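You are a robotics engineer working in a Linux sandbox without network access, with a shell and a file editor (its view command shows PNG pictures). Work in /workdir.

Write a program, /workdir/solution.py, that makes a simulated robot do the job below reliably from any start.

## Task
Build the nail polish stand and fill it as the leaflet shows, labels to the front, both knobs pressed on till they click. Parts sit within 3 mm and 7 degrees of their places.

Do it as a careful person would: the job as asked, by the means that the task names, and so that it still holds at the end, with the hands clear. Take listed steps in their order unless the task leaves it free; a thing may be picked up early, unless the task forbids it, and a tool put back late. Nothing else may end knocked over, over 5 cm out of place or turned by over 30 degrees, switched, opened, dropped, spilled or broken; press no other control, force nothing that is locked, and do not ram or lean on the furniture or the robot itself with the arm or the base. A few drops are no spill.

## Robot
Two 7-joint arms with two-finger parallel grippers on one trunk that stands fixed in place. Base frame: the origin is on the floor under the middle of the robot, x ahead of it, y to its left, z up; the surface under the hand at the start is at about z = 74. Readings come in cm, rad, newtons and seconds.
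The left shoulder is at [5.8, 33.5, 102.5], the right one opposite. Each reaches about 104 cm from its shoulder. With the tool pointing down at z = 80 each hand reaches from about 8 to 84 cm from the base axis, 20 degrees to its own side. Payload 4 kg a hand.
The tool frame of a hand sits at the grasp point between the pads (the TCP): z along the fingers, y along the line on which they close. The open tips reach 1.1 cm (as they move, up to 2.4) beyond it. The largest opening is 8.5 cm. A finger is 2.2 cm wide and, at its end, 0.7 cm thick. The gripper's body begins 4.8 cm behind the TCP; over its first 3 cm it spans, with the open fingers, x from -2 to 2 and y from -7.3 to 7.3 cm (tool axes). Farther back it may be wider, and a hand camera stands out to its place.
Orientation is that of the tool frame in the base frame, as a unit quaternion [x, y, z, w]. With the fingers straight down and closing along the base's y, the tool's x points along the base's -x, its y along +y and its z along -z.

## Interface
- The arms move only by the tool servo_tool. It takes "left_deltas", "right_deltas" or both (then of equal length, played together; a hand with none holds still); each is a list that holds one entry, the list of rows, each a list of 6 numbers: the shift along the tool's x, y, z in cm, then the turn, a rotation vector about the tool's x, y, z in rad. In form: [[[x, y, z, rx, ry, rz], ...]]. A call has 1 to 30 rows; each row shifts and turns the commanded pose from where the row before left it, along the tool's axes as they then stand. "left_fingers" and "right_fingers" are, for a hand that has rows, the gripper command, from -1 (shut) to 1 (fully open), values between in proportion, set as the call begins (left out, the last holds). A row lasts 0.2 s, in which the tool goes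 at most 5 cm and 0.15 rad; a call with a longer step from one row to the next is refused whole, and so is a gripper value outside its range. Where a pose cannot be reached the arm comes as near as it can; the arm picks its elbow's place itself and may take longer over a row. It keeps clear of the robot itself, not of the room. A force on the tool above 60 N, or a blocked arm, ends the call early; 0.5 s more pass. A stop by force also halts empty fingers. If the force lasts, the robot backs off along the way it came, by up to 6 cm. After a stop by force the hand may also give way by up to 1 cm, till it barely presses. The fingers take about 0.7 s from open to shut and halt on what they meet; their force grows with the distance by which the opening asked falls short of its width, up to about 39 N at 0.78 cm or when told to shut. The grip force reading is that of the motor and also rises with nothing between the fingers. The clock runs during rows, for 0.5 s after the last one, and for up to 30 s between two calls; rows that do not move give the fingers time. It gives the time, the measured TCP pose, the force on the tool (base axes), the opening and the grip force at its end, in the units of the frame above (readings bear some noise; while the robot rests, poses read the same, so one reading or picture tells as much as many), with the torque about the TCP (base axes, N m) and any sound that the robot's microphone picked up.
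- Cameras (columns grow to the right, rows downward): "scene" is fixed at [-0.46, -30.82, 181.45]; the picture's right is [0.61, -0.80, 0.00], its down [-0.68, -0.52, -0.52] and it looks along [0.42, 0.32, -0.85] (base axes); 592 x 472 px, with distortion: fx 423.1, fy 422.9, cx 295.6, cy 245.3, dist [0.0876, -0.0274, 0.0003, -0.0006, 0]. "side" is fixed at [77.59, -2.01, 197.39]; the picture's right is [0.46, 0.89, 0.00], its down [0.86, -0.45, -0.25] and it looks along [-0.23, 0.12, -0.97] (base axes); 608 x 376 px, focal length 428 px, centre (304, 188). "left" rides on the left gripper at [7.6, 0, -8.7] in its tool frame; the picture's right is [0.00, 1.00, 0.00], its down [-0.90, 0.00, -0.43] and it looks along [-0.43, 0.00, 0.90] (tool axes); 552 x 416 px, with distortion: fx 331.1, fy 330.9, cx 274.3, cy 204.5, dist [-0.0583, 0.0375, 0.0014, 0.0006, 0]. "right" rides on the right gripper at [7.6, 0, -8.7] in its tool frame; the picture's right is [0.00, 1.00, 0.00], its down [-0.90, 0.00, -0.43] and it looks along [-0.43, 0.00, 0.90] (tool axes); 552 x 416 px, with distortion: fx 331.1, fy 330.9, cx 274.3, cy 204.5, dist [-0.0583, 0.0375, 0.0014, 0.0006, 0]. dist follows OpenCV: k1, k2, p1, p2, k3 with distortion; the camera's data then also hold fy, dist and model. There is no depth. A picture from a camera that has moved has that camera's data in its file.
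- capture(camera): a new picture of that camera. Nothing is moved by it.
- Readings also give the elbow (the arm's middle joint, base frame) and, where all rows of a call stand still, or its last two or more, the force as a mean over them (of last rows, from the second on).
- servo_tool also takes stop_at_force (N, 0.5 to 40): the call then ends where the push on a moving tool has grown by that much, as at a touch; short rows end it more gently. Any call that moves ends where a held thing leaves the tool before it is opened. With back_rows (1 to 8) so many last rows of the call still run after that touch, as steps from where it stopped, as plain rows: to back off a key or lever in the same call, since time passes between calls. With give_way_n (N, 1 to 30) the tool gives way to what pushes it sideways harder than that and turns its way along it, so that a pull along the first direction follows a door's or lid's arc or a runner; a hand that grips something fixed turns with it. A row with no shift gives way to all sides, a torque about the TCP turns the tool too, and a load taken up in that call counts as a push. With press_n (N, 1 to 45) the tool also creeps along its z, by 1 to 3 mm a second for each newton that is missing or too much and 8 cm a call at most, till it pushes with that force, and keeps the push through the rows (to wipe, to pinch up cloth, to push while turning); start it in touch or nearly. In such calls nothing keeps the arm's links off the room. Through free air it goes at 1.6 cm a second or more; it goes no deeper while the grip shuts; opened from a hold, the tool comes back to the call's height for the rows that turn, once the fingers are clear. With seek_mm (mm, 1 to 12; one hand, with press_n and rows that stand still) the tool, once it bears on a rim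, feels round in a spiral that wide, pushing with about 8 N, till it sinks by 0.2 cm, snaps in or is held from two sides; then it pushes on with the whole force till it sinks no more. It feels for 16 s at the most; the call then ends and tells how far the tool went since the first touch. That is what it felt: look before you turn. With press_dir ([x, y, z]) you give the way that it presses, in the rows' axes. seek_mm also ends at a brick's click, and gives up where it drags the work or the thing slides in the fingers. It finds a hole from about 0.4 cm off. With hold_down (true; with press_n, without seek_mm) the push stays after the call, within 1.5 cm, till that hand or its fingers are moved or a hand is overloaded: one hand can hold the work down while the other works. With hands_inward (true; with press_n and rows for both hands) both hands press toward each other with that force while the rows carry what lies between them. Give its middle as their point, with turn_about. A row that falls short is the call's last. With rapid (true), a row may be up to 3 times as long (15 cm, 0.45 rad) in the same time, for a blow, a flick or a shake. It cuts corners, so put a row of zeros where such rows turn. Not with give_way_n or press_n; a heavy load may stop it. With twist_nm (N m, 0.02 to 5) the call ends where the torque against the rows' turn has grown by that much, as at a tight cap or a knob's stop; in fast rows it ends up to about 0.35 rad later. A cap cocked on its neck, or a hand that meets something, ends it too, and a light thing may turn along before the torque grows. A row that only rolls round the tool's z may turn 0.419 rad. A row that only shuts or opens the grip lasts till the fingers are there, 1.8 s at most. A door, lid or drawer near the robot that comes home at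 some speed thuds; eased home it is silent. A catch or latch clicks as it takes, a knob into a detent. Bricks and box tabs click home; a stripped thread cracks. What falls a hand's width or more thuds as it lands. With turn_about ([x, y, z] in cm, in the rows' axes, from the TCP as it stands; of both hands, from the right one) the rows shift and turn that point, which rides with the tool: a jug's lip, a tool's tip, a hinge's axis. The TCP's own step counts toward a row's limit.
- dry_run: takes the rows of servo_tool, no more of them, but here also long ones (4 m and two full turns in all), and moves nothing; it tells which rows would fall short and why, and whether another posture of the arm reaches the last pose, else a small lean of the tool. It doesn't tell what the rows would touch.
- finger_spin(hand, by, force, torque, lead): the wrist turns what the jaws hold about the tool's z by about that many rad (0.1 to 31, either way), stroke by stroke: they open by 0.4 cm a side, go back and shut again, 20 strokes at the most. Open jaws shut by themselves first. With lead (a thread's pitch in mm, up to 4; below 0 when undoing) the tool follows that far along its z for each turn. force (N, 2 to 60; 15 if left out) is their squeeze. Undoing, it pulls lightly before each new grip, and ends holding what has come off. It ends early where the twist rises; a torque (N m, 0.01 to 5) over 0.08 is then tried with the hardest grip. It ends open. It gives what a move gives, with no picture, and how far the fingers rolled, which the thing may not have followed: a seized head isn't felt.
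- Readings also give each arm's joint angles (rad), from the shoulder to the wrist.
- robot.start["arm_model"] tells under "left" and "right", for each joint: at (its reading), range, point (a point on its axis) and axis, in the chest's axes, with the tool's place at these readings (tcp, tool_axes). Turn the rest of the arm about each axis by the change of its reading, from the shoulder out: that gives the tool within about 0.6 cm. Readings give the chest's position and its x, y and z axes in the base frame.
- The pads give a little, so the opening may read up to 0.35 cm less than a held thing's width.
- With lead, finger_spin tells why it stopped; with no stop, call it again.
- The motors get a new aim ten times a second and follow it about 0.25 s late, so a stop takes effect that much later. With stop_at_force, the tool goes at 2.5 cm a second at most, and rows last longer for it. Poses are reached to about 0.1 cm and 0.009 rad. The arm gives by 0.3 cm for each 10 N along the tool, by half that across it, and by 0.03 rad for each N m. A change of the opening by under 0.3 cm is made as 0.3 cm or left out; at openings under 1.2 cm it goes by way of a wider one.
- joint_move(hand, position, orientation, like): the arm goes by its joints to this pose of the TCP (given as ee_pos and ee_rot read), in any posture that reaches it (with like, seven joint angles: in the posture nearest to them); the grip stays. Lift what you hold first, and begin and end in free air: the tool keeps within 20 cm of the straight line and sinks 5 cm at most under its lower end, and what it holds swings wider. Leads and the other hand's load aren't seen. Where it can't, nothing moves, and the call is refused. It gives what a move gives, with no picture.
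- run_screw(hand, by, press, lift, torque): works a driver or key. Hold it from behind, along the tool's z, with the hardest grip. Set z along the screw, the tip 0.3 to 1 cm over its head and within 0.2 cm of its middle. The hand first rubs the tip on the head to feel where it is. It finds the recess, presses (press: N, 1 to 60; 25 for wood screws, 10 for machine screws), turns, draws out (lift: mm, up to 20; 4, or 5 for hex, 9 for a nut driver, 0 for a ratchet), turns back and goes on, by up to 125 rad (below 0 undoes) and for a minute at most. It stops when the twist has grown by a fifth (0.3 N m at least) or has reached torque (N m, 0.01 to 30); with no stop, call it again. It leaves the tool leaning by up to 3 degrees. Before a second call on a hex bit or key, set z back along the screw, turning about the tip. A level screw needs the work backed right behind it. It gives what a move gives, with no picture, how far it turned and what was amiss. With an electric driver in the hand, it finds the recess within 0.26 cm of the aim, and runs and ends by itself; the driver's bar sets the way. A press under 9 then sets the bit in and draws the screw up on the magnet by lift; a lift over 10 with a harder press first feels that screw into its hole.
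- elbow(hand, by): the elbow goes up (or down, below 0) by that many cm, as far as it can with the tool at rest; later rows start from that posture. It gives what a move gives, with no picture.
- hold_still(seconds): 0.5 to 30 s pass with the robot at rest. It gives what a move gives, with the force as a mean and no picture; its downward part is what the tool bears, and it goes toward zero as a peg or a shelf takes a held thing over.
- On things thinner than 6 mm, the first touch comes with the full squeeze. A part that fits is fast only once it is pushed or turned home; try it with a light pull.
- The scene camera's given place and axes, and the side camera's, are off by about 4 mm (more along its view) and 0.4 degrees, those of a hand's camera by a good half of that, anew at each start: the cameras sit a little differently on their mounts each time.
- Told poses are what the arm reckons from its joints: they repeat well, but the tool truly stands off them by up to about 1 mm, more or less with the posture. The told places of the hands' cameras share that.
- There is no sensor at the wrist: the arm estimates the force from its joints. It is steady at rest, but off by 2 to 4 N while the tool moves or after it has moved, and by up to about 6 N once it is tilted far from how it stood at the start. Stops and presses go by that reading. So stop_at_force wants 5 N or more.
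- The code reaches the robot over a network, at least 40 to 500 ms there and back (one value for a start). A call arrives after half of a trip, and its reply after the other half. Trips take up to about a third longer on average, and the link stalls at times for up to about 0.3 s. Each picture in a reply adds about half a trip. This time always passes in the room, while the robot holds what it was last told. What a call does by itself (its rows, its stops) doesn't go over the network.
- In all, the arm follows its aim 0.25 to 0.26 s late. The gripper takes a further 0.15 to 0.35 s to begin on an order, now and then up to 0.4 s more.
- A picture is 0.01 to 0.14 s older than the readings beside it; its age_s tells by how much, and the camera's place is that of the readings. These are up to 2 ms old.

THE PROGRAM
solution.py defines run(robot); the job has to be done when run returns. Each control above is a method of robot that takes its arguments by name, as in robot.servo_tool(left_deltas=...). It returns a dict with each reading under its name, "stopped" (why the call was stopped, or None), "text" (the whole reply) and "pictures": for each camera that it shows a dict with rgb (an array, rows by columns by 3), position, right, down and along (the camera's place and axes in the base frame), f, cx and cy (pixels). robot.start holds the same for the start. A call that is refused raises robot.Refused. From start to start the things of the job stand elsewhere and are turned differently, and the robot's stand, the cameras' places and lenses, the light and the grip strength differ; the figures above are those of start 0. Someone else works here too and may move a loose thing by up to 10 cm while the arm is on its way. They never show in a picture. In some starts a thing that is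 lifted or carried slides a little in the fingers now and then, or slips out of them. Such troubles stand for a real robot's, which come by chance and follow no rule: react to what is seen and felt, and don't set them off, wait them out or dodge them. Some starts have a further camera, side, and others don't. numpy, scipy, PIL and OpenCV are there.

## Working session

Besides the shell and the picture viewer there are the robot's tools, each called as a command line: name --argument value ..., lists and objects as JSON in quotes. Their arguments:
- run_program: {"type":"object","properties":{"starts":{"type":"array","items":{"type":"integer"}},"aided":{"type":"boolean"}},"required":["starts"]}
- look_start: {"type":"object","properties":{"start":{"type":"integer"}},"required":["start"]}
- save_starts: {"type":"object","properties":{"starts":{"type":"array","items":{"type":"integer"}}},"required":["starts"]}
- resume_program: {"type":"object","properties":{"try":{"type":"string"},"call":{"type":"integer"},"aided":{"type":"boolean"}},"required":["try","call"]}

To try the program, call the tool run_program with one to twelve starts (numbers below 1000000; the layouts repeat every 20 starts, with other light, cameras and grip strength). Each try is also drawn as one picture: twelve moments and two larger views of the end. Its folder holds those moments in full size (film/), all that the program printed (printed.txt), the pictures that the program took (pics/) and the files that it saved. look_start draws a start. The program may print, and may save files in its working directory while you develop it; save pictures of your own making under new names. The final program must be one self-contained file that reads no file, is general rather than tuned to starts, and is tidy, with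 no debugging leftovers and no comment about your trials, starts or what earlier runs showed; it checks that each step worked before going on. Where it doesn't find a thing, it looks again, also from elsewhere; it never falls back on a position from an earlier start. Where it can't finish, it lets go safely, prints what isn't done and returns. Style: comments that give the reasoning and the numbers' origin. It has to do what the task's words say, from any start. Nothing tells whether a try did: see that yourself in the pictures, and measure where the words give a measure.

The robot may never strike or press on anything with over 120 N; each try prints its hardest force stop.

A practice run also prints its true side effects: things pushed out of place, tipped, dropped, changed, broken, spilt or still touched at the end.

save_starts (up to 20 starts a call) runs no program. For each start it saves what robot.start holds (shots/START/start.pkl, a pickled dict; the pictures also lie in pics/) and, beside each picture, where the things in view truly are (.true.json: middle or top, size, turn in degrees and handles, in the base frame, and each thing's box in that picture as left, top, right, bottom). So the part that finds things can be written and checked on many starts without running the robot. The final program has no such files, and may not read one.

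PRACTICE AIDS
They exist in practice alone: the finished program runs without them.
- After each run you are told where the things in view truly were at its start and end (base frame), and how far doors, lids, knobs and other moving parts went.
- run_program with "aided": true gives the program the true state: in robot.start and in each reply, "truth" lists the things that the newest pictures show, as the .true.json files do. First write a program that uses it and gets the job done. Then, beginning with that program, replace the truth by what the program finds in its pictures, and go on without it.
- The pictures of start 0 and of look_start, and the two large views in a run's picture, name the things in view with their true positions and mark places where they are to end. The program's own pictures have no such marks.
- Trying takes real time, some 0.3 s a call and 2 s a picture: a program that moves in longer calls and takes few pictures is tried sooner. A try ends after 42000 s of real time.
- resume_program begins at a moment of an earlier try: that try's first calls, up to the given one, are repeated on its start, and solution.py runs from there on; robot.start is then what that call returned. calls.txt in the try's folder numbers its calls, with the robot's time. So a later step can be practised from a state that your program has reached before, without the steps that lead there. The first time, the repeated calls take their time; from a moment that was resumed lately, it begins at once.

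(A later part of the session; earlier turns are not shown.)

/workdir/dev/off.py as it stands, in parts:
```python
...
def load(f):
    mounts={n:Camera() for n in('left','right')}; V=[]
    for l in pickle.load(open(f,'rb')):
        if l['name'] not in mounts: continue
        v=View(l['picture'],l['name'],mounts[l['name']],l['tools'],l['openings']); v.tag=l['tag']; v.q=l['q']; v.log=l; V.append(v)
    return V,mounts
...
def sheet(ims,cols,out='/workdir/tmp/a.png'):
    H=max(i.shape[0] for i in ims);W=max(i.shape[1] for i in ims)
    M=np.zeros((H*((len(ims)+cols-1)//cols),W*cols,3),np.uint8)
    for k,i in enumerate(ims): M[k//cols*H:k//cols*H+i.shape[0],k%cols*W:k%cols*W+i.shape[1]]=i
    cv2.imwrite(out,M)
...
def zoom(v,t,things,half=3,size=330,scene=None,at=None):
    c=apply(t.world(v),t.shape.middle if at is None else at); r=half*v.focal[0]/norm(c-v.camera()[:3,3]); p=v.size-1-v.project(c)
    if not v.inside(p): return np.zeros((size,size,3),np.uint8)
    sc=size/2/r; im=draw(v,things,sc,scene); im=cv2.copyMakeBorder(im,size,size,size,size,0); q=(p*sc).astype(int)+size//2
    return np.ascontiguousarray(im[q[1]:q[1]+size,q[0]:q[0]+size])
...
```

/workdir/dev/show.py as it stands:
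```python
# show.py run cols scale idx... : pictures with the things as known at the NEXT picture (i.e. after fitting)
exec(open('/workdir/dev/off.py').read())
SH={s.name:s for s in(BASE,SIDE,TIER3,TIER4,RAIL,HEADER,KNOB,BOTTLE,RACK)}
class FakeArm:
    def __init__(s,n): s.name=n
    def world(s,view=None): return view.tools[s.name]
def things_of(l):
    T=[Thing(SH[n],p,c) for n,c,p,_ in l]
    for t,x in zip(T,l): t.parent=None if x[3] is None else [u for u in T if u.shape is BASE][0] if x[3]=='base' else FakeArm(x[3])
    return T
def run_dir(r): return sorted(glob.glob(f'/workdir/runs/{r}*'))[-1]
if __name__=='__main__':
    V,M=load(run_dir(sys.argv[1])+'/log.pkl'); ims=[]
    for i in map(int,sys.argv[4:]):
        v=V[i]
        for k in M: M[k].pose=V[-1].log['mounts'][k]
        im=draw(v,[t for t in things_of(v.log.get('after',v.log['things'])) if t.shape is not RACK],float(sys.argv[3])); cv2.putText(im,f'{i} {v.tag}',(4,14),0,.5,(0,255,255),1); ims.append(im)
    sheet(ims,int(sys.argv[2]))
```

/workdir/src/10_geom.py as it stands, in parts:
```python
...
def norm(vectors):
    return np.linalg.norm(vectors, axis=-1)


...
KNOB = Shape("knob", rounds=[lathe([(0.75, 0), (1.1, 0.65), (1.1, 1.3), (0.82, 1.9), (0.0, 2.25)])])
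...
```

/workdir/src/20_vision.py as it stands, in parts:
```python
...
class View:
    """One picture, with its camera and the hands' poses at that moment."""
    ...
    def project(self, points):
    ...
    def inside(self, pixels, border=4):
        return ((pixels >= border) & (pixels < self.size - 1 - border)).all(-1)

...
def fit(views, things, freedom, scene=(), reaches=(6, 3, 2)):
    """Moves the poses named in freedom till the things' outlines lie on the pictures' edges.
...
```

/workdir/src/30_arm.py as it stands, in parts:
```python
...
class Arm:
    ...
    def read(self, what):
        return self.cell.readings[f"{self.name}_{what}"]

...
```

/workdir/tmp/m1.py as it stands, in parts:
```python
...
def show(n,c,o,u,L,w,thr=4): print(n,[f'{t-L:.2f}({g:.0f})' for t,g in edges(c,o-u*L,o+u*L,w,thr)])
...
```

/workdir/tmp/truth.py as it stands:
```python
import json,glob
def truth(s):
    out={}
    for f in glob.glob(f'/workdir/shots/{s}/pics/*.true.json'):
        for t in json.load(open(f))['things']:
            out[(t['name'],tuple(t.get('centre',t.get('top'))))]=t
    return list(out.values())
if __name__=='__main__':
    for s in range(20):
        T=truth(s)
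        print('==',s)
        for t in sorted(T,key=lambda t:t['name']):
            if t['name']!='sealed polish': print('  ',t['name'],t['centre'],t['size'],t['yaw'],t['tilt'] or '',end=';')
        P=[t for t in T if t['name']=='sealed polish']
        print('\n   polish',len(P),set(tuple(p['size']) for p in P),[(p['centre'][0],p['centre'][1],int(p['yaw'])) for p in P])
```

```bash
cd /workdir && cat dev/aid.py dev/off.py dev/show2.py dev/plantest.py
```

```text
# ---- development aids (never part of the final program)
import pickle,time,sys
np.set_printoptions(precision=3,suppress=True,linewidth=200,floatmode='fixed')
KIND={'stand base':BASE,'stepped side':SIDE,'back rail':RAIL,'header sign':HEADER,'three-well tier':TIER3,'four-well tier':TIER4,'sealed polish':BOTTLE}
LOG=[]; TAG=['']; _TXT=[]
def note(*a):
    _TXT.append(' '.join(str(x) for x in a))
def save_log(extra=None):
    pickle.dump(LOG,open('log.pkl','wb')); open('notes.txt','w').write('\n'.join(_TXT)+'\n')
def sv(a,b=None):
    s=step_between(np.eye(4),a) if b is None else step_between(a,b)
    return np.r_[s[:3],s[3:]/DEG]
def from_truth(T):
    return [Thing(KIND[t['name']],shift(t['centre'])@turn(t['yaw']*DEG*Z)@shift(-KIND[t['name']].middle)) for t in T if t['name'] in KIND]
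def dump_things(c):
    return [(t.shape.name,t.colour,t.pose.copy(),None if t.parent is None else t.parent.name if t.parent in c.arms else 'base') for t in c.things]
def _look(s,arm):
    r=s.robot.capture(camera=arm.name); p=r['pictures'][arm.name]
    d=dict(tag=sys._getframe(1).f_code.co_name,picture=p,name=arm.name,tools={a.name:a.world() for a in s.arms},openings={a.name:a.read('grip_width') for a in s.arms},q=arm.read('joint angles'),truth=r.get('truth'),things=dump_things(s),mounts={k:m.pose.copy() for k,m in s.mounts.items()})
    LOG.append(d); note('  pic',len(LOG)-1,arm.name,d['tag'])
    v=View(p,arm.name,s.mounts[arm.name],d['tools'],d['openings']); v.index=len(LOG)-1
    return v
Cell.look=_look
_run=run
def run(robot):
    try: _run(robot)
    except Exception:
        import traceback; note(traceback.format_exc()); print(traceback.format_exc()[-300:])
    finally: save_log()
_call=Cell.call
def _c(s,control,**k):
    r=_call(s,control,**k); snd={a:b for a,b in s.readings.items() if 'sound' in a or 'heard' in a}
    if r or snd: note('  !',s.readings['clock'],sys._getframe(1).f_code.co_name,r,snd or '')
    return r
Cell.call=_c
"offline helpers: exec the src modules, load logs, draw overlays"
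import glob,pickle,sys,time,json
for f in sorted(glob.glob('/workdir/src/*.py')): exec(compile(open(f).read(),f,'exec'))
np.set_printoptions(precision=3,suppress=True,linewidth=200,sign=' ',floatmode='fixed')
sys.path.insert(0,'/workdir/tmp')
from truth import truth
KIND={'stand base':BASE,'stepped side':SIDE,'back rail':RAIL,'header sign':HEADER,'three-well tier':TIER3,'four-well tier':TIER4,'sealed polish':BOTTLE}
def true_things(s):
    return [Thing(KIND[t['name']],shift(t['centre'])@turn(t['yaw']*DEG*Z)@shift(-KIND[t['name']].middle)) for t in truth(s%20)]
def load(f):
    mounts={n:Camera() for n in('left','right')}; V=[]
    for l in pickle.load(open(f,'rb')):
        if l['name'] not in mounts: continue
        v=View(l['picture'],l['name'],mounts[l['name']],l['tools'],l['openings']); v.tag=l['tag']; v.q=l['q']; v.log=l; V.append(v)
    return V,mounts
def draw(v,things,scale=2,scene=None,flip=True,crop=None):
    im=cv2.resize(np.clip(v.rgb[...,::-1],0,255).astype(np.uint8),None,fx=scale,fy=scale,interpolation=cv2.INTER_CUBIC)
    for t in things:
        m=Match(v,t,things if scene is None else scene,2)
        if not len(m.points): continue
        miss,tr=m.misses(1.)
        for p,a,b,w in zip(m.pixels,miss,tr,m.weight):
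            c=(255,128,0) if w==0 else (0,255,0) if abs(a)<.4 and b>0 else (0,255,255) if abs(a)<1 and b>0 else (0,0,255)
            q=np.round((p+.5)*scale-.5).astype(int); im[q[1]:q[1]+1+(scale>2),q[0]:q[0]+1+(scale>2)]=c
    im=np.ascontiguousarray(im[::-1,::-1]) if flip else im
    if crop: im=im[int(crop[1]*scale):int(crop[3]*scale),int(crop[0]*scale):int(crop[2]*scale)]
    return im
def sheet(ims,cols,out='/workdir/tmp/a.png'):
    H=max(i.shape[0] for i in ims);W=max(i.shape[1] for i in ims)
    M=np.zeros((H*((len(ims)+cols-1)//cols),W*cols,3),np.uint8)
    for k,i in enumerate(ims): M[k//cols*H:k//cols*H+i.shape[0],k%cols*W:k%cols*W+i.shape[1]]=i
    cv2.imwrite(out,M)
def sv(a,b=None):
    s=step_between(np.eye(4),a) if b is None else step_between(a,b)
    return np.r_[s[:3],s[3:]/DEG]
def plane_ls(views,things,scene):
    keys={};A=[];b=[];W=[]
    for v in views:
        for t in things:
            m=Match(v,t,scene,3)
            if not len(m.points): continue
            pcs=v.outline(t,scene); miss,tr=m.misses(1.5); P=t.world(v)
            for k in range(3):
                pass
            G=np.stack([((v.project(apply(P,m.points+.01*np.eye(3)[k]))-m.pixels)*m.normal).sum(1)/.01 for k in range(3)],1)
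            for p,g,e,w in zip(pcs,G,miss,tr*m.weight):
                ax=np.abs(p[3:])>1e-9
                if ax.sum()!=1 or w<.02: continue
                if not any(np.isclose(p[:3],t.shape.edges[:,:3]).all(1)): continue
                r={}
                for k in np.nonzero(~ax)[0]: r[keys.setdefault((int(k),round(float(p[k]),2)),len(keys))]=g[k]
                A.append(r);b.append(e);W.append(w)
    M=np.zeros((len(A),len(keys)))
    for i,r in enumerate(A):
        for j,g in r.items(): M[i,j]=g
    W=np.array(W)/.3**2; H=M.T@(M*W[:,None])+np.eye(len(keys))/.3**2; x=np.linalg.solve(H,M.T@(W*b)); sd=np.sqrt(np.diag(np.linalg.inv(H)))
    for k in range(3): print(' ','xyz'[k],'  '.join(f'{v}:{v+x[j]:.3f}±{sd[j]*1000:.0f}' for (a,v),j in sorted(keys.items()) if a==k and sd[j]<.1))
def shape_ls(views,things,scene,make,p,freedom,its=6,reach=4):
    "Gauss-Newton on shape parameters of round things: misses against outline change"
    p=np.array(p,float)
    for it in range(its):
        for t in things: t.shape=make(p)
        if freedom: fit(views,things,{t:freedom for t in things},scene,(reach,))
        A=[];b=[];W=[]
        S=[make(p+.02*np.eye(len(p))[k]) for k in range(len(p))]
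        for v in views:
            for t in things:
                s0=t.shape; m=Match(v,t,scene,reach)
                if len(m.points)<8: continue
                miss,tr=m.misses(reach/2); J=[]
                for s in S:
                    t.shape=s; pc=v.outline(t,[]); q=v.project(apply(t.world(v),(pc[:,None,:3]+np.linspace(-.5,.5,5)[:,None]*pc[:,None,3:]).reshape(-1,3)))
                    d=q[None]-m.pixels[:,None]; j=np.argmin(norm(d),1); J.append((d[np.arange(len(j)),j]*m.normal).sum(1)/.02)
                t.shape=s0; A.append(np.array(J).T); b.append(miss); W.append(tr*m.weight)
        A=np.vstack(A);b=np.concatenate(b);W=np.concatenate(W)
        p+=np.linalg.solve(A.T@(A*W[:,None])+np.eye(len(p))*30,A.T@(W*b))
    print(p,np.sqrt((W*b*b).sum()/W.sum()))
    for t in things: t.shape=make(p)
    return p
def zoom(v,t,things,half=3,size=330,scene=None,at=None):
    c=apply(t.world(v),t.shape.middle if at is None else at); r=half*v.focal[0]/norm(c-v.camera()[:3,3]); p=v.size-1-v.project(c)
    if not v.inside(p): return np.zeros((size,size,3),np.uint8)
    sc=size/2/r; im=draw(v,things,sc,scene); im=cv2.copyMakeBorder(im,size,size,size,size,0); q=(p*sc).astype(int)+size//2
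    return np.ascontiguousarray(im[q[1]:q[1]+size,q[0]:q[0]+size])
def pair_ls(pairs,make,p,freedom,its=6,reach=3,damp=30):
    p=np.array(p,float)
    for it in range(its):
        A=[];b=[];W=[]; s0=make(p); S=[make(p+.02*np.eye(len(p))[k]) for k in range(len(p))]; H=np.eye(len(p))*damp; g=np.zeros(len(p))
        for v,t,scene in pairs:
            t.shape=s0; fit([v],[t],{t:freedom},scene,(reach,))
            m=Match(v,t,scene,reach)
            if len(m.points)<8: continue
            miss,tr=m.misses(reach/2); J=[]
            for s in S:
                t.shape=s; pc=v.outline(t,[]); q=v.project(apply(t.world(v),(pc[:,None,:3]+np.linspace(-.5,.5,5)[:,None]*pc[:,None,3:]).reshape(-1,3)))
                d=q[None]-m.pixels[:,None]; j=np.argmin(norm(d),1); J.append(np.clip((d[np.arange(len(j)),j]*m.normal).sum(1)/.02,-40,40))
            t.shape=s0
            for k in (0,1,5): J.append(((v.project(apply(t.world(v)@step_pose(np.eye(6)[k]*.001),m.points))-m.pixels)*m.normal).sum(1)/.001)
            A=np.array(J).T; w=tr*m.weight; F=A.T@(A*w[:,None])+np.eye(len(J))*1e-3; f=A.T@(w*miss); n=len(p); K=F[:n,n:]@np.linalg.inv(F[n:,n:]+np.eye(3))
            H+=F[:n,:n]-K@F[n:,:n]; g+=f[:n]-K@f[n:]; b.append(miss); W.append(w)
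        p+=np.linalg.solve(H,g)
    b=np.concatenate(b);W=np.concatenate(W); print(len(pairs),p,np.sqrt((W*b*b).sum()/W.sum()))
    return p
# show2.py cols scale run:idx ... : overlay with the things as known at the NEXT picture if 'n' is appended
exec(open('/workdir/dev/show.py').read().split("if __name__")[0])
C={}; ims=[]
for a in sys.argv[3:]:
    r,i=a.split(':'); nxt=i.endswith('n'); raw=i.endswith('r'); i=int(i.rstrip('nr'))
    if r not in C: C[r]=load(run_dir(r.replace('_','_start'))+'/log.pkl')
    V,M=C[r]
    for k in M: M[k].pose=V[-1].log['mounts'][k]
    im=draw(V[i],[] if raw else [t for t in things_of(V[i+nxt].log['things']) if t.shape is not RACK],float(sys.argv[2])); cv2.putText(im,f'{a} {V[i].tag}',(4,14),0,.5,(0,255,255),1); ims.append(im)
sheet(ims,int(sys.argv[1]))
# planner on recorded surveys (or truth where there is none)
exec(open('/workdir/dev/show.py').read().split("if __name__")[0])
import os
def note(*a): pass
class R: start={f'{n}_{k}':v for n in('left','right') for k,v in(('ee_pos',[40,0,100]),('ee_rot',[0,1,0,0]),('grip_width',8.5))}
def stocked(d):
    j=Job(R); c=d+'/stock.pkl'
    if os.path.exists(c) and 'fresh' not in sys.argv: T,j.cards=pickle.load(open(c,'rb')); j.things=things_of(T); j.base=j.things[0]
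    else:
        V,j.mounts=load(d+'/log.pkl'); j.survey=lambda:V[:14]; j.take_stock(); pickle.dump(([(t.shape.name,t.colour,t.pose,None) for t in j.things],j.cards),open(c,'wb'))
    for t in true_things(int(d.split('start')[1])):
        for u in j.things:
            if t.shape is u.shape is BOTTLE and norm(t.middle()-u.middle())<1: u.pose=t.pose
    for a in j.arms: a.aim=a.rest
    return j
if __name__=='__main__':
  for d in sorted(sum([glob.glob(f'/workdir/runs/{r}*') for r in sys.argv[1:]],[])):
    j=stocked(d); o=[]
    for seat in j.seats:
        T=[t for t in j.things if t.parent is None and (t.shape,t.colour)==(seat.shape,seat.colour)]
        try:
            a,t,g,op,sp=j.plan(T,seat); o.append(f'{a.name[0]}{np.arccos(-g.pose[2,2]-1e-9)/DEG*np.sign(-g.pose[2,0]):.0f}'+'*'*int((1.9-op+g.width)/.55))
            for b in j.arms: b.aim=b.rest
            a.aim=j.base.pose@seat.pose@sp@g.pose
        except Trouble: t=T[0]; o.append(f'[{seat}]')
        t.pose,t.parent,seat.thing=seat.pose,j.base,t
    print(d.split('start')[1],len(j.things),*o)
```

```bash
cd /workdir && cat dev/show.py dev/chk.py; cat tmp/truth.py; ls runs | tr '\n' ' '; nproc; free -g | head -2; cat runs/014_start54/notes.txt | head -70
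```

```text
# show.py run cols scale idx... : pictures with the things as known at the NEXT picture (i.e. after fitting)
exec(open('/workdir/dev/off.py').read())
SH={s.name:s for s in(BASE,SIDE,TIER3,TIER4,RAIL,HEADER,KNOB,BOTTLE,RACK)}
class FakeArm:
    def __init__(s,n): s.name=n
    def world(s,view=None): return view.tools[s.name]
def things_of(l):
    T=[Thing(SH[n],p,c) for n,c,p,_ in l]
    for t,x in zip(T,l): t.parent=None if x[3] is None else [u for u in T if u.shape is BASE][0] if x[3]=='base' else FakeArm(x[3])
    return T
def run_dir(r): return sorted(glob.glob(f'/workdir/runs/{r}*'))[-1]
if __name__=='__main__':
    V,M=load(run_dir(sys.argv[1])+'/log.pkl'); ims=[]
    for i in map(int,sys.argv[4:]):
        v=V[i]
        for k in M: M[k].pose=V[-1].log['mounts'][k]
        im=draw(v,[t for t in things_of(v.log.get('after',v.log['things'])) if t.shape is not RACK],float(sys.argv[3])); cv2.putText(im,f'{i} {v.tag}',(4,14),0,.5,(0,255,255),1); ims.append(im)
    sheet(ims,int(sys.argv[2]))
exec(open('/workdir/dev/show.py').read().split("if __name__")[0])
for d in sorted(sum([glob.glob(f'/workdir/runs/{r}*') for r in sys.argv[1:]],[])):
    s=int(d.split('start')[1]); L=pickle.load(open(d+'/log.pkl','rb')); T=things_of(L[-1]['things']); out=[]
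    for t in true_things(s):
        c=[u for u in T if u.shape is t.shape]
        if not c: out.append(f'NO {t}'); continue
        u=min(c,key=lambda u:norm(u.middle()-t.middle())); e=norm(u.middle()-t.middle()); a=wrap(yaw_of(u.pose)-yaw_of(t.pose),{BOTTLE:90,SIDE:360}.get(t.shape,180)*DEG)/DEG
        if e>.25 or abs(a)>3: out.append(f'{u} {e:.2f} {a:.0f}')
    print(s,len(L),{n:sum(u.shape is k for u in T) for n,k in(('b',BOTTLE),('k',KNOB))},out,[u.pose[:2,3].round(0) for u in T if u.shape is KNOB])
import json,glob
def truth(s):
    out={}
    for f in glob.glob(f'/workdir/shots/{s}/pics/*.true.json'):
        for t in json.load(open(f))['things']:
            out[(t['name'],tuple(t.get('centre',t.get('top'))))]=t
    return list(out.values())
if __name__=='__main__':
    for s in range(20):
        T=truth(s)
        print('==',s)
        for t in sorted(T,key=lambda t:t['name']):
            if t['name']!='sealed polish': print('  ',t['name'],t['centre'],t['size'],t['yaw'],t['tilt'] or '',end=';')
        P=[t for t in T if t['name']=='sealed polish']
        print('\n   polish',len(P),set(tuple(p['size']) for p in P),[(p['centre'][0],p['centre'][1],int(p['yaw'])) for p in P])
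002_start4 003_start4 004_start4 005_start5 006_start5 007_start4 007_start7 008_start3 009_start0 010_start0 011_start0 012_start21 012_start22 012_start23 012_start26 013_start29 013_start30 013_start32 013_start34 013_start36 013_start37 013_start39 014_start0 014_start41 014_start42 014_start46 014_start54 014_start57 015_start14 2
               total        used        free      shared  buff/cache   available
Mem:               3           0           3           0           0           3
  pic 0 left survey
  pic 1 left survey
  pic 2 left survey
  pic 3 left survey
  pic 4 left survey
  pic 5 left survey
  pic 6 left survey
  pic 7 right survey
  pic 8 right survey
  pic 9 right survey
  pic 10 right survey
  pic 11 right survey
  pic 12 right survey
  pic 13 right survey
calibrate [0.991 0.986 0.993 0.994] [-0.190 -0.104 -0.383 -0.133  0.178  0.195] [ 0.049  0.093  0.032 -0.051 -0.044  0.135]
calibrate [0.997 0.987 0.996 0.990 0.997 0.887 0.848 0.898] [-0.190 -0.106 -0.393 -0.137  0.181  0.196] [ 0.051  0.080  0.027 -0.069 -0.048  0.135]
== side
  pic 14 left fetch
pre left 0.98 [-0.029 -0.047 -0.006 -0.085  0.060  0.015] grasp [-0.000  2.284  9.873] [ 0.000  0.174 -0.985] 2.7
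grip 0.88 28.1 [ 0.029  0.033  0.024  0.147 -0.097  0.156] [ 0.020  0.000 -0.003] [0.7, -1.0, 0.1]
  pic 15 left measure
  stand [0.990] [-0.021  0.037  0.036 -0.008] lean []
  load 0.98 [-0.037  0.022  0.029  0.294  0.115  0.258] 
    align 0.095 [ 0.067 -0.005 -0.016  0.008  0.153 -0.132]
    align 0.052 [ 0.043  0.005  0.019  0.234 -0.078 -0.152]
    align 0.055 [-0.021  0.037 -0.001 -0.097  0.040 -0.008]
    align 0.074 [ 0.028 -0.054  0.001 -0.208  0.270  0.003]
    align 0.016 [ 0.008 -0.004 -0.006 -0.097  0.040 -0.008]
lowered  [-0.024  0.006 -0.068 -0.019  0.006 -0.061] [-0.600  0.600  1.500] [0.0, 0.21, 0.34]
  pic 16 left measure
  stand [0.990] [-0.015 -0.026 -0.000  0.035] lean []
  load 0.98 [-0.037  0.009  0.046  0.239  0.025  0.281] 
SEEN [-0.000  0.042 -0.074 -0.004  0.042 -0.084]
  pic 17 left insert
  stand [0.980 0.990] [ 0.020  0.004 -0.040  0.028] lean [-0.110]
PLACED side 0 0.98 [ 0.003 -0.039  0.008 -0.274 -0.138 -0.094] 122.1
== side
  pic 18 left fetch
pre left 0.97 [ 0.005 -0.030 -0.026  0.117 -0.000 -0.028] grasp [-0.000  2.284  9.873] [ 0.000  0.174 -0.985] 2.7
grip 0.88 27.6 [ 0.057  0.013  0.053  0.256  0.204 -0.262] [ 0.010  0.000 -0.002] [0.2, 0.1, 0.0]
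  pic 19 left measure
  stand [0.920 0.990] [ 0.004  0.016 -0.011  0.014] lean [-0.313]
  load 0.98 [-0.027 -0.016  0.074  0.161  0.393 -0.112] 
    align 0.085 [ 0.021  0.047  0.008 -0.160  0.132  0.098]
    align 0.036 [-0.000  0.018  0.062 -0.078  0.016 -0.255]
    align 0.044 [ 0.012  0.007  0.019 -0.038  0.016  0.202]
    align 0.047 [ 0.008 -0.003 -0.000 -0.088  0.016 -0.369]
    align 0.061 [ 0.038  0.006 -0.006  0.038  0.129 -0.265]
    align 0.011 [-0.018  0.028 -0.036  0.182  0.128  0.067]
lowered  [ 0.039 -0.058 -0.013  0.022 -0.058  0.029] [1.800 0.800 0.700] [0.1, 0.25, 0.08]
  pic 20 left measure
  stand [0.590 0.990] [-0.000  0.006  0.004  0.002] lean [-0.299]
  load 0.99 [-0.040 -0.015  0.067  0.241  0.277 -0.126] 
SEEN [ 0.050 -0.036 -0.012  0.032 -0.036  0.011]
  pic 21 left insert
  stand [0.880 0.980 0.990] [-0.010 -0.004 -0.012  0.020] lean [ 0.113 -0.060]
PLACED side 0 0.98 [ 0.023 -0.003 -0.009 -0.048 -0.099 -0.030] 152.7
== three-well tier
  pic 22 right fetch
pre right 0.99 [-0.023 -0.069  0.062  0.143  0.098  0.010] grasp [-1.500  0.000  2.376] [ 0.000  0.000 -1.000] 6.2
grip 4.44 27.5 [ 0.021 -0.047  0.094 -0.057 -0.020  0.274] [-0.009  0.011 -0.030] [0.7, -0.1, 0.1]
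  pic 23 right measure
  stand [0.980 0.000 0.880] [ 0.013  0.019 -0.005  0.098] lean [-0.131 -0.099]
  load 0.95 [ 0.009 -0.054  0.036 -0.588 -0.005 -0.033] 
    align 0.088 [-0.010 -0.051  0.021  0.249  0.053  0.139]
    align 0.021 [-0.009 -0.021  0.061 -0.073  0.220 -0.023]
lowered  [-0.016  0.063  0.090 -0.016  0.056  0.017] [-0.700  0.100  1.200] [-0.01, 0.18, 0.12]
  pic 24 right measure
  stand [0.950 0.000 0.970] [-0.007  0.002  0.008 -0.181] lean [-0.073 -0.099]
  load 0.99 [ 0.009 -0.027  0.014 -0.425  0.103  0.038] 
```

View /workdir/runs/014_start54/film.png

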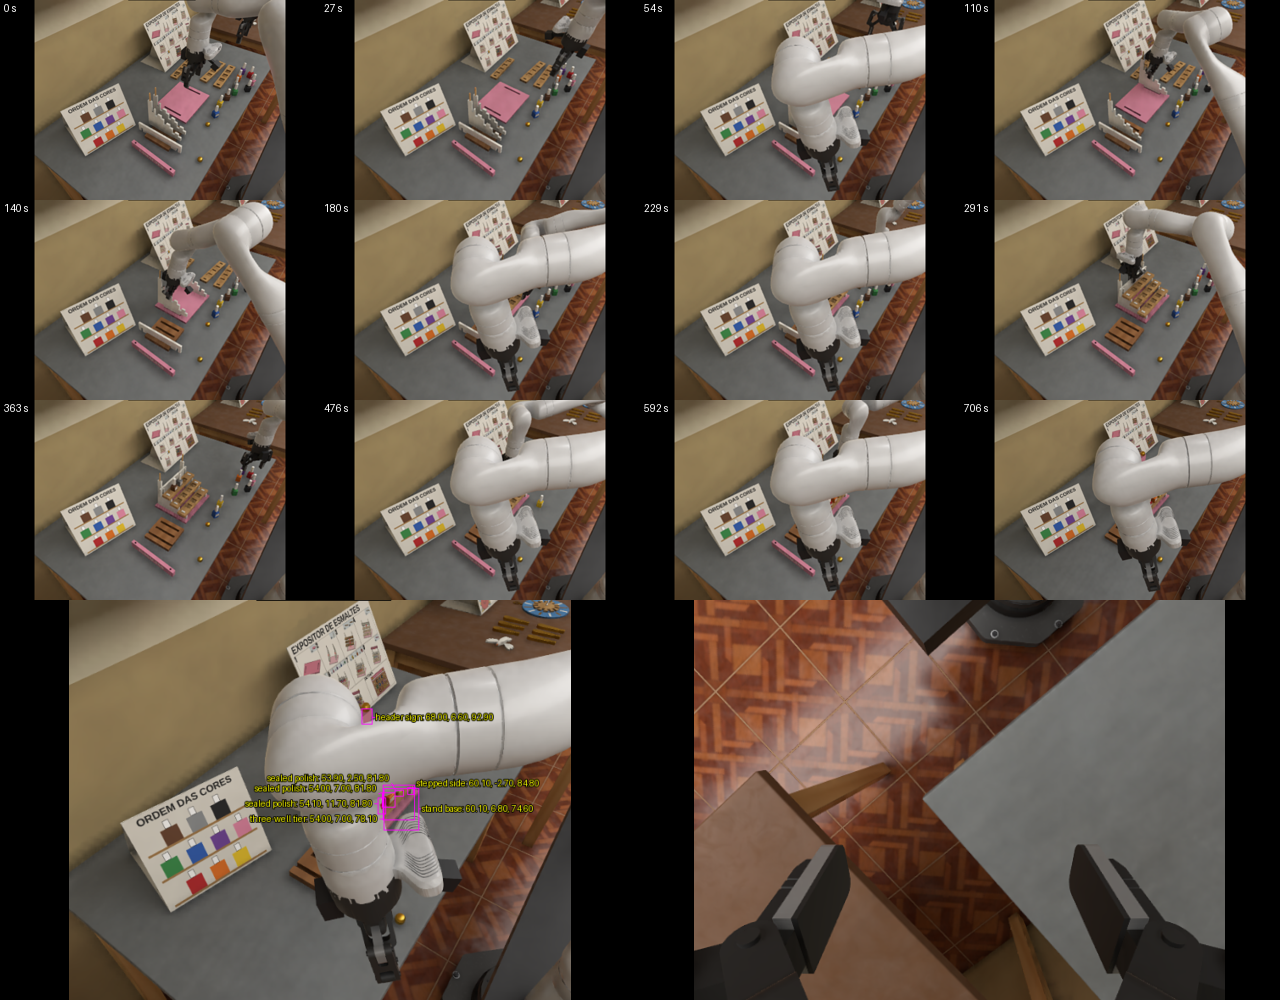

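```bash
cd /workdir && sed -n '/== yellow/,$p' runs/014_start54/notes.txt | grep -v '    align' | cut -c1-330 | head -80
```

```text
== yellow bottle
faces [ 0.000 -3.792  0.000 -3.912]
  pic 74 right fetch
pre right 0.98 [ 0.035  0.009  0.017 -0.027  0.031 -0.427] grasp [ 0.000 -0.000  6.816] [-0.000  0.000 -1.000] 3.3
faces [ 4.508 -4.090  0.000 -3.606]
grip 1.44 27.5 [-0.014  0.016  0.083  0.075 -0.076 -0.056] [0.010 0.002 0.010] [0.5, 0.5, -0.3]
  pic 75 right measure
  stand [0.920 0.920 0.950 0.920 0.000 0.000 0.990] [-0.018  0.036  0.031 -0.009] lean [ 0.364 -0.398]
  load 0.97 [-0.042  0.012 -0.042  0.124  0.051 -0.350] 8.0
lowered  [-0.056  0.059  0.147 -0.062  0.065  0.151] [-0.100 -0.400  4.900] [-0.07, 0.15, -0.06]
  pic 76 right measure
  stand [0.920 0.900 0.950 0.690 0.000 0.000 0.980] [ 0.051  0.012  0.001 -0.016] lean [ 0.319 -0.575]
  load 0.96 [-0.044  0.003 -0.031  0.287  0.350 -1.674] 8.0
SEEN [-0.091  0.050  0.137 -0.051  0.011  0.144]
  pic 77 right insert
  stand [0.920 0.890 0.910 0.990 0.970 0.880 0.940] [-0.013 -0.024 -0.017 -0.018] lean [ 0.318 -0.525]
PLACED yellow bottle 0 0.98 [-0.083  0.146  0.082 -0.052 -0.045 -0.065] 593.8
== header
  pic 78 left fetch
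pre left 0.99 [ 0.038 -0.026 -0.038 -0.003  0.045 -0.010] grasp [-1.970  0.000  3.817] [ 0.259  0.000 -0.966] 3.4000000000000004
grip 1.6 27.5 [-0.028 -0.025  0.050 -0.197 -0.110  0.069] [-0.003  0.000 -0.010] [-0.2, -0.8, 0.3]
  pic 79 left measure
  stand [0.810 0.800 0.940 0.950 0.940 0.000 0.000] [-0.082  0.023  0.014 -0.024] lean [ 0.571 -0.185]
  load 0.87 [ 0.108 -0.029 -0.005 -0.040  0.064  0.115] 
  ! 636.1 follow stopped in row 7 (left hand): the force on the tool changed by as much as was asked; the commanded pose now lies on the row's line, as far along as the tool got 
lowered stopped in row 7 (left ha [0.071 0.025 4.255 0.071 0.028 4.199] [-0.400  0.800  0.000] [-0.09, -0.05, -0.12]
  pic 80 left measure
  stand [0.860 0.000 0.920 0.940 0.960 0.000 0.000] [-0.033  0.005  0.038  0.020] lean [ 0.508 -0.185]
  load 0.84 [ 0.093 -0.080 -0.136 -0.223  0.781  0.338] 
SEEN [ 0.070 -0.023  4.211  0.071  0.005  4.391]
  pic 81 left measure
  stand [0.830 0.000 0.940 0.940 0.940 0.000 0.000] [-0.038  0.006  0.043 -0.067] lean [ 0.410 -0.185]
  load 0.84 [ 0.070 -0.054 -0.065 -0.101  0.203  0.232] 
lowered  [ 0.020  0.038 -0.140  0.020  0.028 -0.158] [ 0.200 -1.800 -0.100] [0.13, 0.01, 0.09]
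  pic 82 left measure
  stand [0.000 0.720 0.920 0.860 0.900 0.980 0.000] [0.009 0.020 0.009 0.131] lean [ 0.410 -0.353]
  load 0.98 [ 0.025 -0.039  0.023 -0.005  0.300  0.177] 
SEEN [ 0.120  0.003 -0.235  0.120  0.024 -0.224]
  pic 83 left insert
  stand [0.850 0.850 0.940 0.730 0.960 0.980 0.980 0.000] [-0.007 -0.026 -0.029 -0.058] lean [ 0.348 -0.331]
PLACED header 1 0.98 [ 0.003  0.100 -0.039 -0.077  0.302 -0.053] 654.1
== knob
  pic 84 right fetch
pre right 0.92 [-0.064 -0.029  0.002  0.001  0.004 -3.074] grasp [-0.232  0.402  2.847] [ 0.129 -0.224 -0.966] 4.0
grip 2.12 27.5 [-0.022 -0.027  0.004 -0.001  0.143  0.178] [-0.003  0.000 -0.010] [-0.3, -0.3, 1.3]
  pic 85 right measure
  stand [0.950 0.950 0.860 0.920 0.960 0.970 0.860 0.890] [ 0.141 -0.100  0.005 -0.028] lean [ 0.265 -0.228]
  load 0.63 [ 0.012 -0.036  0.005  0.002 -0.012 -0.000] 
lowered  [-0.055  0.014  0.075 -0.055  0.014  0.075] [-1.200  0.300 -0.500] [0.04, -0.25, 0.0]
  pic 86 right measure
  stand [0.970 0.880 0.500 0.900 0.860 0.940 0.960 0.890] [ 0.018  0.015 -0.008  0.019] lean [ 0.272 -0.202]
  load 0.63 [ 0.031 -0.052 -0.003  0.006 -0.009  0.000] 
SEEN [-0.035 -0.039  0.089 -0.035 -0.039  0.089]
  ! 693.8 insert stopped in row 12 (right hand): the arm was blocked (hand on something outside); the commanded pose is now the measured one {'heard': 'snap'}
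['clock: 693.8', 'right_ee_pos: [68.73, -2.39, 97.17]', 'right_ee_rot: [-0.24, 0.96, 0.026, 0.143]', 'right_force: [-5.3, -1.3, 1.2]', 'right_mean force: [-4.4, -2.66, 29.37]', 'right_moment: [-0.24, -0.11, -0.13]', 'right_grip_width: 2.12', 'right_grasp_force: 27.7', 'right_joint angles: [0.157, 0.915, -0.82, 0.929, 0.726, 1.23
  pic 87 right measure
  stand [0.340 0.660 0.000 0.250 0.320 0.300 0.150 0.860] [-0.083  0.050 -0.038 -0.116] lean [0.360 0.452]
  load 0.85 [-0.287 -0.026 -0.013 -0.001  0.014  0.000] 
PRESSED [-0.875  1.596 -0.242 -0.875  1.596 -0.242]
  pic 88 right insert
  stand [0.960 0.870 0.000 0.760 0.950 0.960 0.970 0.800] [ 0.064 -0.061  0.033  0.276] lean [ 0.378 -0.248]
PLACED knob 0 0.92 [ 0.045  0.102  0.017  0.142  0.054 -0.011] 699.2
== knob
Traceback (most recent call last):
  File "solution.py", line 1275, in run
    try: _run(robot)
         ~~~~^^^^^^^
  File "solution.py", line 1249, in run
    Job(robot).work()
    ~~~~~~~~~~~~~~~^^
  File "solution.py", line 1244, in work
    self.insert(self.fetch(seat), seat)
                ~~~~~~~~~~^^^^^^
  File "solution.py", line 1125, in fetch
    self.make_way(arm)
    ~~~~~~~~~~~~~^^^^^
  File "solution.py", line 1028, in make_way
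    other.travel(other.rest)
    ~~~~~~~~~~~~^^^^^^^^^^^^
  File "solution.py", line 867, in travel
```

```bash
cd /workdir && for s in 0 41 42 46 54 57; do echo "-- $s"; grep -E '^(PLACED|  !)' runs/014_start$s/notes.txt | cut -c1-110; done | head -120
```

```text
-- 0
  ! 115.4 follow stopped in row 7 (left hand): the force on the tool changed by as much as was asked; the comm
PLACED side 1 0.96 [-0.010 -0.020 -0.016 -0.180  0.051 -0.153] 129.1
PLACED side 0 0.97 [-0.009  0.002 -0.009 -0.007  0.011  0.062] 155.9
PLACED three-well tier 0 0.99 [ 0.024  0.056  0.048  0.107 -0.202  0.006] 196.8
PLACED four-well tier 0 0.98 [ 0.022  0.028  0.008 -0.235  0.053 -0.092] 230.9
PLACED three-well tier 0 0.98 [ 0.029  0.024 -0.000 -0.002 -0.004  0.022] 265.8
PLACED back rail 0 0.99 [-0.042  0.042  0.013 -0.080  0.202  0.000] 310.1
  ! 354.2 follow stopped in row 5 (left hand): the force on the tool changed by as much as was asked; the comm
-- 41
PLACED side 0 0.96 [ 0.016 -0.009 -0.001 -0.002 -0.154  0.104] 140.8
PLACED side 0 0.99 [ 0.010  0.011 -0.018  0.040  0.000  0.103] 170.2
PLACED three-well tier 0 0.99 [ 0.065  0.018  0.116 -0.060 -0.398 -0.138] 215.6
PLACED four-well tier 0 1.0 [-0.053  0.004  0.061  0.143  0.052 -0.220] 259.0
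PLACED three-well tier 0 0.98 [ 0.022  0.001  0.042 -0.000  0.023 -0.252] 289.3
PLACED back rail 0 0.99 [ 0.055  0.039 -0.016 -0.062 -0.060 -0.163] 325.5
PLACED brown bottle 0 0.94 [-0.016 -0.018  0.005 -0.294 -0.204 -0.077] 353.6
PLACED grey bottle 0 0.98 [ 0.010  0.045  0.064  0.116  0.008 -0.097] 380.3
  ! 402.2 follow stopped in row 6 (right hand): the force on the tool changed by as much as was asked; the com
  ! 408.6 follow stopped in row 6 (right hand): the force on the tool changed by as much as was asked; the com
  ! 416.5 follow stopped in row 6 (right hand): the force on the tool changed by as much as was asked; the com
  ! 421.6 follow stopped in row 6 (right hand): the force on the tool changed by as much as was asked; the com
  ! 428.0 follow stopped in row 6 (right hand): the force on the tool changed by as much as was asked; the com
  ! 438.8 follow stopped in row 7 (right hand): the force on the tool changed by as much as was asked; the com
-- 42
PLACED side 0 0.99 [ 0.006 -0.036  0.004 -0.136 -0.046  0.242] 118.1
PLACED side 0 0.99 [ 0.008 -0.017 -0.016 -0.023 -0.008  0.064] 141.9
PLACED three-well tier 0 1.0 [ 0.042  0.023  0.025  0.201 -0.238 -0.108] 180.3
PLACED four-well tier 0 0.99 [ 0.009  0.005  0.020  0.128  0.094 -0.152] 213.6
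PLACED three-well tier 0 1.0 [-0.004  0.009  0.026  0.090 -0.054 -0.127] 253.2
PLACED back rail 0 0.99 [-0.011  0.000 -0.062  0.012 -0.179 -0.090] 295.0
PLACED brown bottle 0 0.96 [-0.027  0.103  0.006 -0.019 -0.046  0.002] 326.1
PLACED grey bottle 0 0.96 [ 0.011  0.113  0.049 -0.077  0.123 -0.021] 354.1
PLACED black bottle 0 0.96 [ 0.043  0.027 -0.024 -0.194  0.168 -0.177] 379.5
PLACED green bottle 0 0.96 [ 0.057  0.074  0.011  0.245 -0.018 -0.196] 406.7
  ! 424.8 follow stopped in row 9 (left hand): the held thing left the tool; the commanded pose is now the mea
-- 46
PLACED side 0 0.96 [-0.025  0.034 -0.019  0.055  0.007  0.021] 140.7
PLACED side 0 0.98 [-0.021 -0.006 -0.028  0.082 -0.052 -0.033] 174.6
PLACED three-well tier 0 0.99 [-0.066  0.001  0.067  0.049  0.253  0.194] 209.3
-- 54
PLACED side 0 0.98 [ 0.003 -0.039  0.008 -0.274 -0.138 -0.094] 122.1
PLACED side 0 0.98 [ 0.023 -0.003 -0.009 -0.048 -0.099 -0.030] 152.7
PLACED three-well tier 0 0.99 [ 0.012  0.015  0.058 -0.081 -0.132  0.037] 190.0
PLACED four-well tier 0 1.0 [-0.009  0.026  0.024  0.032 -0.185  0.207] 218.2
PLACED three-well tier 0 0.98 [ 0.014  0.034  0.023 -0.025 -0.069  0.038] 252.7
PLACED back rail 0 0.99 [-0.021  0.060 -0.035 -0.073 -0.067  0.012] 295.8
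PLACED brown bottle 0 0.97 [-0.006  0.088 -0.020  0.328 -0.165  0.000] 328.5
PLACED grey bottle 0 0.95 [0.018 0.119 0.039 0.125 0.178 0.094] 357.3
PLACED black bottle 0 0.96 [-0.041  0.103 -0.005 -0.244 -0.280 -0.161] 391.6
PLACED green bottle 0 0.97 [ 0.012  0.130 -0.004 -0.286  0.121  0.266] 417.0
PLACED blue bottle 0 0.98 [ 0.023  0.134  0.047 -0.061  0.136  0.076] 445.9
PLACED purple bottle 0 0.97 [ 0.008  0.064  0.022  0.006 -0.118  0.351] 483.5
PLACED pink bottle 0 0.96 [-0.036  0.111  0.066 -0.009 -0.154  0.085] 514.0
PLACED red bottle 0 0.97 [-0.061  0.123  0.024  0.006 -0.149  0.034] 542.2
PLACED orange bottle 0 0.98 [-0.072  0.105  0.041 -0.266 -0.067 -0.306] 568.2
PLACED yellow bottle 0 0.98 [-0.083  0.146  0.082 -0.052 -0.045 -0.065] 593.8
  ! 636.1 follow stopped in row 7 (left hand): the force on the tool changed by as much as was asked; the comm
PLACED header 1 0.98 [ 0.003  0.100 -0.039 -0.077  0.302 -0.053] 654.1
  ! 693.8 insert stopped in row 12 (right hand): the arm was blocked (hand on something outside); the commande
PLACED knob 0 0.92 [ 0.045  0.102  0.017  0.142  0.054 -0.011] 699.2
-- 57
PLACED side 0 0.93 [-0.024  0.005  0.008 -0.251  0.062 -0.033] 124.5
PLACED side 0 0.97 [ 0.022 -0.044  0.001 -0.345 -0.013 -0.162] 167.2
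PLACED three-well tier 0 0.99 [-0.017 -0.010  0.008 -0.184  0.045  0.015] 205.1
PLACED four-well tier 0 0.99 [-0.018  0.009  0.016  0.014 -0.054  0.225] 232.1
PLACED three-well tier 0 0.99 [0.005 0.031 0.037 0.009 0.005 0.093] 261.4
PLACED back rail 0 0.99 [-0.016  0.010 -0.060  0.025  0.342 -0.002] 299.4
PLACED brown bottle 0 0.97 [ 0.004 -0.001  0.031 -0.154  0.015 -0.117] 340.4
PLACED grey bottle 0 0.98 [ 0.030  0.011  0.050 -0.075  0.244  0.319] 368.1
PLACED black bottle 0 0.92 [ 0.011  0.009  0.002 -0.373 -0.047  0.002] 397.1
PLACED green bottle 0 0.88 [ 0.015 -0.021  0.044 -0.016  0.174 -0.077] 436.8
PLACED blue bottle 0 0.98 [ 0.024 -0.023  0.042 -0.115  0.116 -0.122] 483.8
PLACED purple bottle 0 0.95 [ 0.037  0.051  0.046 -0.053  0.220 -0.028] 513.9
PLACED pink bottle 0 0.97 [ 0.008 -0.016  0.055  0.017  0.099 -0.206] 542.6
  ! 569.5 follow stopped in row 7 (right hand): the force on the tool changed by as much as was asked; the com
PLACED red bottle 1 0.97 [ 0.005 -0.028  0.024 -0.054 -0.006 -0.350] 583.3
PLACED orange bottle 0 0.97 [ 0.016  0.001  0.066 -0.018  0.098 -0.013] 611.5
  ! 633.9 follow stopped in row 7 (right hand): the force on the tool changed by as much as was asked; the com
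PLACED yellow bottle 1 0.98 [-0.045  0.021  0.062 -0.057 -0.191 -0.204] 647.6
  ! 669.7 follow stopped in row 8 (left hand): the held thing left the tool; the commanded pose is now the mea
```

```bash
cd /workdir && cat > tmp/kn.py <<'EOF'
exec(open('/workdir/dev/show.py').read().split("if __name__")[0])
pairs=[]
K0=KNOB
_img=View.image
View.image=lambda s,shape: _img(s,K0 if shape.name=='knob' else shape)
for r in ('014_start54',):
    V,M=load(run_dir(r)+'/log.pkl')
    for k in M: M[k].pose=V[-1].log['mounts'][k]
    for i in (84,85,86,88):
        T=things_of(V[min(i+(i in(85,)),len(V)-1)].log['things'])
        for t in T:
            if t.shape is KNOB and norm(t.world(V[i])[:3,3]-V[i].told[:3,3])<25 and V[i].inside(V[i].project(t.world(V[i])[:3,3])):
                pairs.append((V[i],t,T)); print(i,norm(t.world(V[i])[:3,3]-V[i].told[:3,3]))
ims=[]
for v,t,T in pairs:
    ims.append(zoom(v,t,[],half=1.6,size=420,scene=T))
for v,t,T in pairs:
    fit([v],[t],{t:[.2,.2,.1,1e-3,1e-3,1e-3]},T)
    ims.append(zoom(v,t,[t],half=1.6,size=420,scene=T))
sheet(ims,len(pairs))
EOF
python3 tmp/kn.py
```

```text
84 19.061196227315914
85 13.621318667004097
86 13.625918973830567
88 17.683910156031892
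```

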